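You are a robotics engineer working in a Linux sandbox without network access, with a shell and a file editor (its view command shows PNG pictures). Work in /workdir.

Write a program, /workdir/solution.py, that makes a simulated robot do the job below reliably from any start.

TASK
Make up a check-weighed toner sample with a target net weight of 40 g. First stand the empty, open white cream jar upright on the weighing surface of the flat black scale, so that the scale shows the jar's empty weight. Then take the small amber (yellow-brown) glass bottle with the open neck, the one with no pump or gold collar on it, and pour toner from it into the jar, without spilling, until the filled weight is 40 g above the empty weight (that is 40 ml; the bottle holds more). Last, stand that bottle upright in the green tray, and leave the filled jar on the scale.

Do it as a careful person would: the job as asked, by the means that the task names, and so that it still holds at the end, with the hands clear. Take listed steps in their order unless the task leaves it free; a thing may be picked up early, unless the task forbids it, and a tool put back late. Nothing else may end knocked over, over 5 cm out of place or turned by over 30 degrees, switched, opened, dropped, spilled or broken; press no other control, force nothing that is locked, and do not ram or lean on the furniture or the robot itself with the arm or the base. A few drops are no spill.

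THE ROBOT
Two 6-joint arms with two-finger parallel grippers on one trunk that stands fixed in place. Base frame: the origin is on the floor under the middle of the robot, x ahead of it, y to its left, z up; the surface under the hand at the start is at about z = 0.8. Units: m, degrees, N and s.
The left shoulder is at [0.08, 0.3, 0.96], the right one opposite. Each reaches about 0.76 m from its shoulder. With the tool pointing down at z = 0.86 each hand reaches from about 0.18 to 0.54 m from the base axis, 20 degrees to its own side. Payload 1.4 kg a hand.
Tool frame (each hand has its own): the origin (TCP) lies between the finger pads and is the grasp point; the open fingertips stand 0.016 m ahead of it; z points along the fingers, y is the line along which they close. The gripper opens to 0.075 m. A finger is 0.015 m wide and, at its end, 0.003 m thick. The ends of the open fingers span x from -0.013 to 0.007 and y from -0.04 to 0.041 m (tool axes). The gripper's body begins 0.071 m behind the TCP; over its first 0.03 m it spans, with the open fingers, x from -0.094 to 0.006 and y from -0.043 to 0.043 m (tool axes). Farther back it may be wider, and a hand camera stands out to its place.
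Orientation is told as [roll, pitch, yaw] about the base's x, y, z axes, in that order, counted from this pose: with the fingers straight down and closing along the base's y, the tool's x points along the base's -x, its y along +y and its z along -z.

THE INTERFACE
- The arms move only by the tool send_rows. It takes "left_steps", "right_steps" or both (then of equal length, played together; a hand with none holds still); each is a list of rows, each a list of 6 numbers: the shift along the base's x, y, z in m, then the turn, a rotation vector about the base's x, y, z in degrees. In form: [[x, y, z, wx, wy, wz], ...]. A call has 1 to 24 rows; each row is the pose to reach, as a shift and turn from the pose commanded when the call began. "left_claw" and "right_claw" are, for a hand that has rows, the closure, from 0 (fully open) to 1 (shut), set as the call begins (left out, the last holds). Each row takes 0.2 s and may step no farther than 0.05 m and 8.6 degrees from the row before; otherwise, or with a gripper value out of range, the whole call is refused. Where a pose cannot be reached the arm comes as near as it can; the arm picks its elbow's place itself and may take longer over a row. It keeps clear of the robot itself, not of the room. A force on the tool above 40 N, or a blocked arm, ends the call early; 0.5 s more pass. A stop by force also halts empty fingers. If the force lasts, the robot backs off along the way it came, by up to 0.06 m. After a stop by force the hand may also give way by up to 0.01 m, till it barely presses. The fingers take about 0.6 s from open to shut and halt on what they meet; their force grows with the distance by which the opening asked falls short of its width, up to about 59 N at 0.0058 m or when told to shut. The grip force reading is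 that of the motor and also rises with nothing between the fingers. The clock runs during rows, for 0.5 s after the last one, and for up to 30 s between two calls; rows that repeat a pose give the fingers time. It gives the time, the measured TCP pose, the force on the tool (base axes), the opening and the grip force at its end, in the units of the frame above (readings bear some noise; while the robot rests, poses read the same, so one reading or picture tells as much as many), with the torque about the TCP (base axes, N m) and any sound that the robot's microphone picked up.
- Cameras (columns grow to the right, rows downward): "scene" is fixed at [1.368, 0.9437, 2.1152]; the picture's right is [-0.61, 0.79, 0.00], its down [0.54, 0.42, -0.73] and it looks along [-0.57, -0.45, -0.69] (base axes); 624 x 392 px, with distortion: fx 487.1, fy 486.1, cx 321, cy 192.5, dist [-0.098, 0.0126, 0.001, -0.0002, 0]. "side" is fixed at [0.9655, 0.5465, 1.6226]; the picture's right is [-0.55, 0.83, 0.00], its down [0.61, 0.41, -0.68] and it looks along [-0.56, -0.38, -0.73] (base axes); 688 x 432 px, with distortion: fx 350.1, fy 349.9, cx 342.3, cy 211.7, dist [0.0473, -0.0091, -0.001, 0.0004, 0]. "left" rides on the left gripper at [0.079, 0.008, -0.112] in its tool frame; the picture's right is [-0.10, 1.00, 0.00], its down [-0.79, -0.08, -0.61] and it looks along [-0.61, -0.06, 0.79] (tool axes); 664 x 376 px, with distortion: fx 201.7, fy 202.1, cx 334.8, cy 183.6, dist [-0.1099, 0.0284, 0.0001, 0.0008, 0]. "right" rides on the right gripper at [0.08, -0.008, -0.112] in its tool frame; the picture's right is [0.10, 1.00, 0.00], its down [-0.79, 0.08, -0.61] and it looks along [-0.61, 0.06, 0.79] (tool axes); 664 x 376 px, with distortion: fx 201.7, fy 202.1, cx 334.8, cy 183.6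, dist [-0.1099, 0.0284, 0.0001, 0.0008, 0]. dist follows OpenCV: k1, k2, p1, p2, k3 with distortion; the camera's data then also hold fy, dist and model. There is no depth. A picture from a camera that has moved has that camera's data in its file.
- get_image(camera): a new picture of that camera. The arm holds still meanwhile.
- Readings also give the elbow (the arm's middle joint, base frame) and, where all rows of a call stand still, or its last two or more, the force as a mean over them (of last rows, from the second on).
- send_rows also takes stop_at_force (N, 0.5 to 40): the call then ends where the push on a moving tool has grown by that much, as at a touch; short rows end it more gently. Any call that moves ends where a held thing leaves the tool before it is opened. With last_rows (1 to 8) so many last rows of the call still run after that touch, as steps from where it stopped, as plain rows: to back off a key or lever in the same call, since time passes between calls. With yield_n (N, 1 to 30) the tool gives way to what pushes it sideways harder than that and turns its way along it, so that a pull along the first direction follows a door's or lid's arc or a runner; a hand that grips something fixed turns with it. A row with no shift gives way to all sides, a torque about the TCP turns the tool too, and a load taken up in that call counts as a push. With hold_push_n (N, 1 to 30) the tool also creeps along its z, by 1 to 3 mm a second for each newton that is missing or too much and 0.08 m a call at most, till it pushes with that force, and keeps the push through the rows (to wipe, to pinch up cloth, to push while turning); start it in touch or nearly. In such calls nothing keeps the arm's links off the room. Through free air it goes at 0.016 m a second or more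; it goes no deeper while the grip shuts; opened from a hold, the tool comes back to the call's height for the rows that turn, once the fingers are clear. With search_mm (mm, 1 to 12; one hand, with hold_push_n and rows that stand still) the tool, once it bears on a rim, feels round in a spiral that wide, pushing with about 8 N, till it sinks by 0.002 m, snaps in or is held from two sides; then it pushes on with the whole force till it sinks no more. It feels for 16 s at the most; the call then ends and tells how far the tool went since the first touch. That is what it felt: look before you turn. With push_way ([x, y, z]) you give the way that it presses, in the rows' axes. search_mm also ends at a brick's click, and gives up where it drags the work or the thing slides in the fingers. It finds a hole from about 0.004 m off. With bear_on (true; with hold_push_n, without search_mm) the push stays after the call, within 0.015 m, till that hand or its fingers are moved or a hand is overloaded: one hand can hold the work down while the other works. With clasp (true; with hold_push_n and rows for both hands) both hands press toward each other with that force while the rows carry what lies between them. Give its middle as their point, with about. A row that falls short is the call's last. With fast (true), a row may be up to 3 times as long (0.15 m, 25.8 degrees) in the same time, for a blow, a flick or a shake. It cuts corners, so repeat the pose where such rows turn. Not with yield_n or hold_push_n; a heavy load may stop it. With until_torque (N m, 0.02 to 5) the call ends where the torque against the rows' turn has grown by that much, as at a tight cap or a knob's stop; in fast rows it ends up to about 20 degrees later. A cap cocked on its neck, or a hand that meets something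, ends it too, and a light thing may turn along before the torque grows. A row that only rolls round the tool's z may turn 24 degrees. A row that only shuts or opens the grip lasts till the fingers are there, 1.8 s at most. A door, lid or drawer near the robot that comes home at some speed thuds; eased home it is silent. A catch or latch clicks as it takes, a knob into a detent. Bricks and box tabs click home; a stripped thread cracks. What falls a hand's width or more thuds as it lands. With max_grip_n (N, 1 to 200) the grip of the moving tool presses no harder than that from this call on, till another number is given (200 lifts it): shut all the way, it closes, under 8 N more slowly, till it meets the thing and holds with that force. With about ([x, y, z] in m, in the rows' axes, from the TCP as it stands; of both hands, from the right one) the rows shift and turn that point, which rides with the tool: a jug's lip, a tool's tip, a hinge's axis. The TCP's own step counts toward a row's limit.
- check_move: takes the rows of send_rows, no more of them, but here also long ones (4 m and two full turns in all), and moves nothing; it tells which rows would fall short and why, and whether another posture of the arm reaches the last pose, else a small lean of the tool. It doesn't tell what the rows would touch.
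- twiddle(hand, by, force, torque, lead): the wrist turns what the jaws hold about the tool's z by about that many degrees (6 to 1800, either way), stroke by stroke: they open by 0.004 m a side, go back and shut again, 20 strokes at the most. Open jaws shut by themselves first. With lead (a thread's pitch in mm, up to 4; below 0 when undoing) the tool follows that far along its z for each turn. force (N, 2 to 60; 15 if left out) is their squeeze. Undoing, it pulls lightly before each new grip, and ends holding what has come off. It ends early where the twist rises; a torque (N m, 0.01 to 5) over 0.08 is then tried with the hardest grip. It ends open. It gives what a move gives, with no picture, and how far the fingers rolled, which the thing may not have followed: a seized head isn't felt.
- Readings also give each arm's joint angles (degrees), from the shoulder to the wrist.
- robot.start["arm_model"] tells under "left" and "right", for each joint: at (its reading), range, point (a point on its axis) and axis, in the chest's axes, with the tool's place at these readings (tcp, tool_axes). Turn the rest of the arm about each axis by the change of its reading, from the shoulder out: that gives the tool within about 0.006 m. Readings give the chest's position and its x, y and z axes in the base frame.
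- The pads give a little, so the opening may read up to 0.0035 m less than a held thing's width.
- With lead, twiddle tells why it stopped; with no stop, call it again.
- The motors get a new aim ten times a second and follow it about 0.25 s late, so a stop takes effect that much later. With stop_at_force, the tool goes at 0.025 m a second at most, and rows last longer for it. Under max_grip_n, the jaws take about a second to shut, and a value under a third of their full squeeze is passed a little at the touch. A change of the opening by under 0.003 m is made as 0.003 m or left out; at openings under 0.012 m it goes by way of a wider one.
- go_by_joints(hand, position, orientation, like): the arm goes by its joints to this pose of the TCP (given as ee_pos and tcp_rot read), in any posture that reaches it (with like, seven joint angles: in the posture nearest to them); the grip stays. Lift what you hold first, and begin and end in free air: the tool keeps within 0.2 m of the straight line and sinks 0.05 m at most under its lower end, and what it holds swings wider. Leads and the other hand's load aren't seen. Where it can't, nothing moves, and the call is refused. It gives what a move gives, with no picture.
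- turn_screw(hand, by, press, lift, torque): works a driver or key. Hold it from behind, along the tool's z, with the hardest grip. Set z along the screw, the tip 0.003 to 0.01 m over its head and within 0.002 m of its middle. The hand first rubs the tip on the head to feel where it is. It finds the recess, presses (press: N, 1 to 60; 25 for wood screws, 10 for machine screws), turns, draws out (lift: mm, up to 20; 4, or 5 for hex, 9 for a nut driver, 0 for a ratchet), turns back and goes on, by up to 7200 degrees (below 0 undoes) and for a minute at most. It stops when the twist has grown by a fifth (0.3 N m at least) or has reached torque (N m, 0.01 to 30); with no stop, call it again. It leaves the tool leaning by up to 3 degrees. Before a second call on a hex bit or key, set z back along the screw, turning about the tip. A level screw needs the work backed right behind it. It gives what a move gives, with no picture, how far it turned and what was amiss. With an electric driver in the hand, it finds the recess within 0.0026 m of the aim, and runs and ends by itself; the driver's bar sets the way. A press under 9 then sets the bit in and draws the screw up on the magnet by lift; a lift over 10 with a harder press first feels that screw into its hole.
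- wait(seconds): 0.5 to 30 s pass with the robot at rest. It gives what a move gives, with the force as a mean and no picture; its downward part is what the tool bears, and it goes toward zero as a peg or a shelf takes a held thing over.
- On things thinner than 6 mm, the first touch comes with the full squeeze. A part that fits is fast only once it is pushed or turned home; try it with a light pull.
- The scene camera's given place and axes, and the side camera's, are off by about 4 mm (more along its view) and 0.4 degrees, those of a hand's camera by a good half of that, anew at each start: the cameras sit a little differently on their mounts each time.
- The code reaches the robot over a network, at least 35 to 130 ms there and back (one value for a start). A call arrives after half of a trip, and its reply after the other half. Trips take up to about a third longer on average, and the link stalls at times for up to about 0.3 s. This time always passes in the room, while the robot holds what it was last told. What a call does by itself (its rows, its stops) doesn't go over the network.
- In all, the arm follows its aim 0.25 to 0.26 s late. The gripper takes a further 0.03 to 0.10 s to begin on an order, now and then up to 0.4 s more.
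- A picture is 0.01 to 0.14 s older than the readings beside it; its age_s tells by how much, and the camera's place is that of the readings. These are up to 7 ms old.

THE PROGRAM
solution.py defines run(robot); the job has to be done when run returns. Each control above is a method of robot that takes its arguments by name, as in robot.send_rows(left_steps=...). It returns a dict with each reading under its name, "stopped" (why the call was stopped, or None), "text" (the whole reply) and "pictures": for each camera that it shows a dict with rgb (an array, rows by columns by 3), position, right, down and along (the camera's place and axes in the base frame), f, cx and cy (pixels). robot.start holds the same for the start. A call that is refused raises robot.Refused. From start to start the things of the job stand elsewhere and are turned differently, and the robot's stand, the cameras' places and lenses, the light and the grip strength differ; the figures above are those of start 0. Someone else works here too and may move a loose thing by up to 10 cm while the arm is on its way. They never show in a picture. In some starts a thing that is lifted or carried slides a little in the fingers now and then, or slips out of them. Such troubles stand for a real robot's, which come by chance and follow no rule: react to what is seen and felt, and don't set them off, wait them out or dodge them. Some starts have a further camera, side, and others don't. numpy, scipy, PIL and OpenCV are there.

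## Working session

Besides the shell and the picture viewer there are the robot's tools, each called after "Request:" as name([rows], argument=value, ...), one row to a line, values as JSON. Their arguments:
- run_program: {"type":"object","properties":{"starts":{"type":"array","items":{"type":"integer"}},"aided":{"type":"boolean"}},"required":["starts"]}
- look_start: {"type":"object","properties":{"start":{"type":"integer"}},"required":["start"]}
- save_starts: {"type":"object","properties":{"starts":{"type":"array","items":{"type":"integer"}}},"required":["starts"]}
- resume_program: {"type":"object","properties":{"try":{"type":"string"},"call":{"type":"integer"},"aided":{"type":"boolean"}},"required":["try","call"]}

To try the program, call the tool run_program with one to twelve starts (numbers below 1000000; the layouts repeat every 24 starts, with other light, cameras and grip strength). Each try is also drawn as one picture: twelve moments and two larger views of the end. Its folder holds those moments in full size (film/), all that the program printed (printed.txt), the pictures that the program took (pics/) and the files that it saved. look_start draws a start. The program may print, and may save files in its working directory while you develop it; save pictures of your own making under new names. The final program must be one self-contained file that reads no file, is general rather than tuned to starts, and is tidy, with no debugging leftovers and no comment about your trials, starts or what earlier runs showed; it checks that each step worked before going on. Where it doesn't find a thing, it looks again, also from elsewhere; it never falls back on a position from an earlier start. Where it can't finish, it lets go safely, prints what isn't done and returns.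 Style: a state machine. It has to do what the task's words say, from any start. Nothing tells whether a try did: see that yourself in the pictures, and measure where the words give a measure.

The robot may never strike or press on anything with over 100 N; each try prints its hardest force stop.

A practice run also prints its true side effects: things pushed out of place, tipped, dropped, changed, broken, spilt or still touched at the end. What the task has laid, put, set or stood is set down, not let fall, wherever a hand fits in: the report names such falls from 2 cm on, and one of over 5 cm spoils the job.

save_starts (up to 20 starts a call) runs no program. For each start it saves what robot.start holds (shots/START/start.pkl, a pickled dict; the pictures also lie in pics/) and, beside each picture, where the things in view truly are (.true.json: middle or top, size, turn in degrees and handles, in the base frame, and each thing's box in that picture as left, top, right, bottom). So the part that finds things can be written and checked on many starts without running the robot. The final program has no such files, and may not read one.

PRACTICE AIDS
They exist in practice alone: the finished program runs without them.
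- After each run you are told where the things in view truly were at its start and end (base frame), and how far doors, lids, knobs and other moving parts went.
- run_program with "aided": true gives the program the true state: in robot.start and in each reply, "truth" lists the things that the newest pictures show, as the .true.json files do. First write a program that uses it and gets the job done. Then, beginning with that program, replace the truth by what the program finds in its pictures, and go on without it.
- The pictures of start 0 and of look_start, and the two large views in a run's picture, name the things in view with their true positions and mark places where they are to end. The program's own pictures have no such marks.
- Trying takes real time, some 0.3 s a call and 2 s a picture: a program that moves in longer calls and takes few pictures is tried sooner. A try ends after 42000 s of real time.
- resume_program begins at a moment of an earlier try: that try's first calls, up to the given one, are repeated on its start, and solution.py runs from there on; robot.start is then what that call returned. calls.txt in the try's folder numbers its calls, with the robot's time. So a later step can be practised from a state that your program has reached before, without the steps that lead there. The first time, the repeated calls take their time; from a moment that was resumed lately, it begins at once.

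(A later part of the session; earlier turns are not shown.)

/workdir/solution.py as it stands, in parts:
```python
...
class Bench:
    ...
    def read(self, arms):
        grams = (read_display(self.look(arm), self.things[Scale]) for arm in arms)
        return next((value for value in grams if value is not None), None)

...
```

Request:
resume_program(try="030_start259", call=238)

```text
start 259: the program ran to its end; ended at 275 s after 0 calls; force stops 0; side effects: used bottle tipped; used bottle is still touched; picture: runs/031_start259/film.png
truly, at the start (base frame, m): cream jar middle [0.654, -0.143, 0.828], turned 115.0 degrees; check scale pan top [0.609, 0.016, 0.818], turned -50.0 degrees; perfume bottle middle [0.422, 0.098, 0.844], turned -95.0 degrees; green pass tray top [0.792, 0.278, 0.804], turned -141.0 degrees; wiping cloth middle [0.614, 0.397, 0.801], its own corners [[0.585, 0.504, 0.801], [0.585, 0.502, 0.803], [0.709, 0.348, 0.803], [0.711, 0.349, 0.801]], 54% lying open; check scale tare button middle [0.564, -0.093, 0.819], slid to -0.0 (shut 0.0, open 0.002); check scale middle [0.595, 0.005, 0.809], turned -50.0 degrees; pass tray middle [0.792, 0.278, 0.817], turned -141.0 degrees
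truly, at the end (base frame, m): cream jar middle [0.575, 0.018, 0.846], turned 132.0 degrees; check scale pan top [0.609, 0.016, 0.818], turned -50.0 degrees; perfume bottle middle [0.564, -0.01, 0.934], turned -24.0 degrees; green pass tray top [0.792, 0.278, 0.804], turned -141.0 degrees; check scale middle [0.595, 0.005, 0.809], turned -50.0 degrees; check scale tare button middle [0.564, -0.093, 0.819], slid to -0.0 (shut 0.0, open 0.002); bottle collar middle [0.851, 0.002, 0.892], turned -132.0 degrees; crimped bottle middle [0.851, 0.002, 0.851], turned -132.0 degrees; collar tray middle [0.919, -0.026, 0.817], turned -50.0 degrees; bottle collar middle [0.934, -0.098, 0.892], turned -80.0 degrees; bottle collar middle [0.946, -0.003, 0.892], turned 26.0 degrees; crimped bottle middle [0.934, -0.098, 0.851], turned -80.0 degrees; crimped bottle middle [0.946, -0.003, 0.851], turned 26.0 degrees; pass tray middle [0.792, 0.278, 0.817], turned -141.0 degrees; wiping cloth middle [0.614, 0.397, 0.801], its own corners [[0.585, 0.504, 0.801], [0.585, 0.502, 0.803], [0.709, 0.348, 0.803], [0.711, 0.349, 0.801]], 54% lying open
truly, parts that move: check scale tare button slides from 0 (shut) to 2 (open) mm: -0 at the start, -0 to -0 on the way, -0 at the end
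None
t: 275.0
left_ee_pos: [0.5598, -0.0229, 0.9262]
left_tcp_rot: [-25.1, 3.3, 52.6]
left_force: [-3.6, 2.3, -0.6]
left_moment: [-0.05, 0.0, 0.04]
left_finger_gap: 0.0419
left_gripper_force: 44.8
left_joint angles: [26.6, 65.0, 0.0, 22.8, 68.0, 82.5, 81.5]
left_elbow: [0.292, 0.1839, 1.0721]
left hand out of reach, approached as far as the arm can: row 8 (row 8: the arm can't take that pose from this posture; short by 0.004 m and 4.0 degrees)
right_ee_pos: [0.459, -0.1617, 0.885]
right_tcp_rot: [15.7, -7.8, -48.6]
right_force: [-0.5, -0.2, 1.1]
right_moment: [0.03, 0.05, 0.03]
right_finger_gap: 0.075
right_gripper_force: 0.0
right_joint angles: [13.6, 24.5, 0.0, 97.7, 40.3, 89.4, 61.2]
right_elbow: [0.1859, -0.269, 1.2]
left joints allow a turn about the tool's z of: [0.0, -30.0]
chest position: [0.0001, 0.0002, 0.96]
chest axes: [[1.0, 0.0, 0.0], [0.0, 1.0, 0.0], [0.0, 0.0, 1.0]]
```

Request:
resume_program(try="030_start253", call=311)

```text
start 253: the program ran to its end; ended at 384 s after 0 calls; force stops 0; side effects: used bottle tipped; used bottle is still touched; picture: runs/032_start253/film.png
truly, at the start (base frame, m): cream jar middle [0.351, -0.227, 0.828], turned 142.0 degrees; check scale pan top [0.43, 0.034, 0.818], turned -85.0 degrees; perfume bottle middle [0.336, 0.263, 0.844], turned -121.0 degrees; green pass tray top [0.696, 0.096, 0.804], turned 32.0 degrees; bottle collar middle [0.633, -0.243, 0.892], turned -114.0 degrees; crimped bottle middle [0.633, -0.243, 0.851], turned -114.0 degrees; perfume bottle middle [0.641, -0.388, 0.848], turned 78.0 degrees; wiping cloth middle [0.649, 0.346, 0.801], its own corners [[0.685, 0.45, 0.801], [0.684, 0.449, 0.803], [0.699, 0.252, 0.803], [0.702, 0.251, 0.801]], 54%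 lying open; check scale middle [0.412, 0.033, 0.809], turned -85.0 degrees; check scale tare button middle [0.331, -0.03, 0.819], slid to -0.0 (shut 0.0, open 0.002); bottle collar middle [0.621, -0.114, 0.892], turned -167.0 degrees; crimped bottle middle [0.621, -0.114, 0.851], turned -167.0 degrees; collar tray middle [0.662, -0.175, 0.817], turned -85.0 degrees; bottle collar middle [0.697, -0.172, 0.892], turned -9.0 degrees; crimped bottle middle [0.697, -0.172, 0.851], turned -9.0 degrees; perfume bottle middle [0.653, -0.507, 0.848], turned 58.0 degrees
truly, at the end (base frame, m): cream jar middle [0.431, 0.042, 0.846], turned -146.0 degrees; check scale pan top [0.43, 0.034, 0.818], turned -85.0 degrees; perfume bottle middle [0.415, 0.075, 0.933], turned 77.0 degrees; green pass tray top [0.696, 0.096, 0.804], turned 32.0 degrees; check scale middle [0.412, 0.033, 0.809], turned -85.0 degrees; check scale tare button middle [0.331, -0.03, 0.819], slid to -0.0 (shut 0.0, open 0.002); bottle collar middle [0.621, -0.114, 0.892], turned -167.0 degrees; crimped bottle middle [0.621, -0.114, 0.851], turned -167.0 degrees; pass tray middle [0.696, 0.096, 0.817], turned 32.0 degrees; wiping cloth middle [0.649, 0.346, 0.801], its own corners [[0.685, 0.45, 0.801], [0.684, 0.449, 0.803], [0.699, 0.252, 0.803], [0.702, 0.251, 0.801]], 54% lying open; collar tray middle [0.662, -0.175, 0.817], turned -85.0 degrees; bottle collar middle [0.697, -0.172, 0.892], turned -9.0 degrees; crimped bottle middle [0.697, -0.172, 0.851], turned -9.0 degrees; bottle collar middle [0.633, -0.243, 0.892], turned -114.0 degrees; crimped bottle middle [0.633, -0.243, 0.851], turned -114.0 degrees
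truly, parts that move: check scale tare button slides from 0 (shut) to 2 (open) mm: -0 at the start, -0 to -0 on the way, -0 at the end
None
t: 383.7
left_ee_pos: [0.2822, 0.0371, 0.9408]
left_tcp_rot: [34.4, -17.3, -78.1]
left_force: [-0.1, 1.8, -2.0]
left_moment: [-0.08, 0.05, -0.05]
left_finger_gap: 0.0751
left_gripper_force: 0.1
left_joint angles: [65.3, 4.2, 0.0, 116.0, 35.0, 119.8, -14.1]
left_elbow: [0.0759, 0.2639, 1.223]
left hand out of reach, approached as far as the arm can: row 3 (row 3: the arm would meet the other arm; short by 0.015 m and 2.0 degrees)
right_ee_pos: [0.4051, 0.0977, 0.9374]
right_tcp_rot: [12.3, 1.1, -50.9]
right_force: [-3.8, -4.0, -2.7]
right_moment: [0.02, -0.02, 0.02]
right_finger_gap: 0.0414
right_gripper_force: 44.2
right_joint angles: [44.3, 49.3, 0.0, 45.5, 72.7, 90.0, 95.3]
right_elbow: [0.218, -0.146, 1.1319]
left joints allow a turn about the tool's z of: [100.0, -140.0]
chest position: [0.0001, 0.0002, 0.9602]
chest axes: [[1.0, 0.0, 0.0], [0.0, 1.0, 0.0], [0.0, 0.0, 1.0]]
```

```bash
cd /workdir; cp dev/solution_final.py solution.py; md5sum solution.py runs/030_start263/solution.py
```

```text
aac76fab15851439541e36ab23858e8d  solution.py
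aac76fab15851439541e36ab23858e8d  runs/030_start263/solution.py
```

```bash
cd /workdir; md5sum solution.py runs/029_*/solution.py runs/030_*/solution.py | cut -d' ' -f1 | sort | uniq -c; python -c "import ast;ast.parse(open('solution.py').read());print('parses')"; echo "leftovers:"; grep -n -E "log\(|open\(|truth|DEV|pickle|np\.load|imread|imwrite|sleep" solution.py; echo "comments on trials:"; grep -n -i -E "(#|\"\"\").*(trial|start [0-9]|earlier run|layout)" solution.py; tail -3 solution.py; cat runs/029_*/printed.txt runs/030_*/printed.txt | sort | uniq -c | sort -rn
```

```text
     25 aac76fab15851439541e36ab23858e8d
parses
leftovers:
comments on trials:

def run(robot):
    Job(robot).run()
     24 The empty jar weighs 40 g.
     12 Done: the jar on the scale holds 41 g, and the bottle stands in the tray.
     11 Done: the jar on the scale holds 40 g, and the bottle stands in the tray.
      5 pick_jar: the jar is not seen where it was
      3 pick_bottle: the bottle is not seen where it was
      2 pour: the left arm was stopped on its way
      1 pour: the bottle slipped out of the right hand
      1 place_bottle: the bottle is not seen where it was
      1 pick_bottle: the bottle slipped out of the right hand
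      1 pick_bottle: the bottle slipped out of the left hand
      1 pick_bottle: the bottle has slid in the left hand
      1 Done: the jar on the scale holds 39 g, and the bottle stands in the tray.
```

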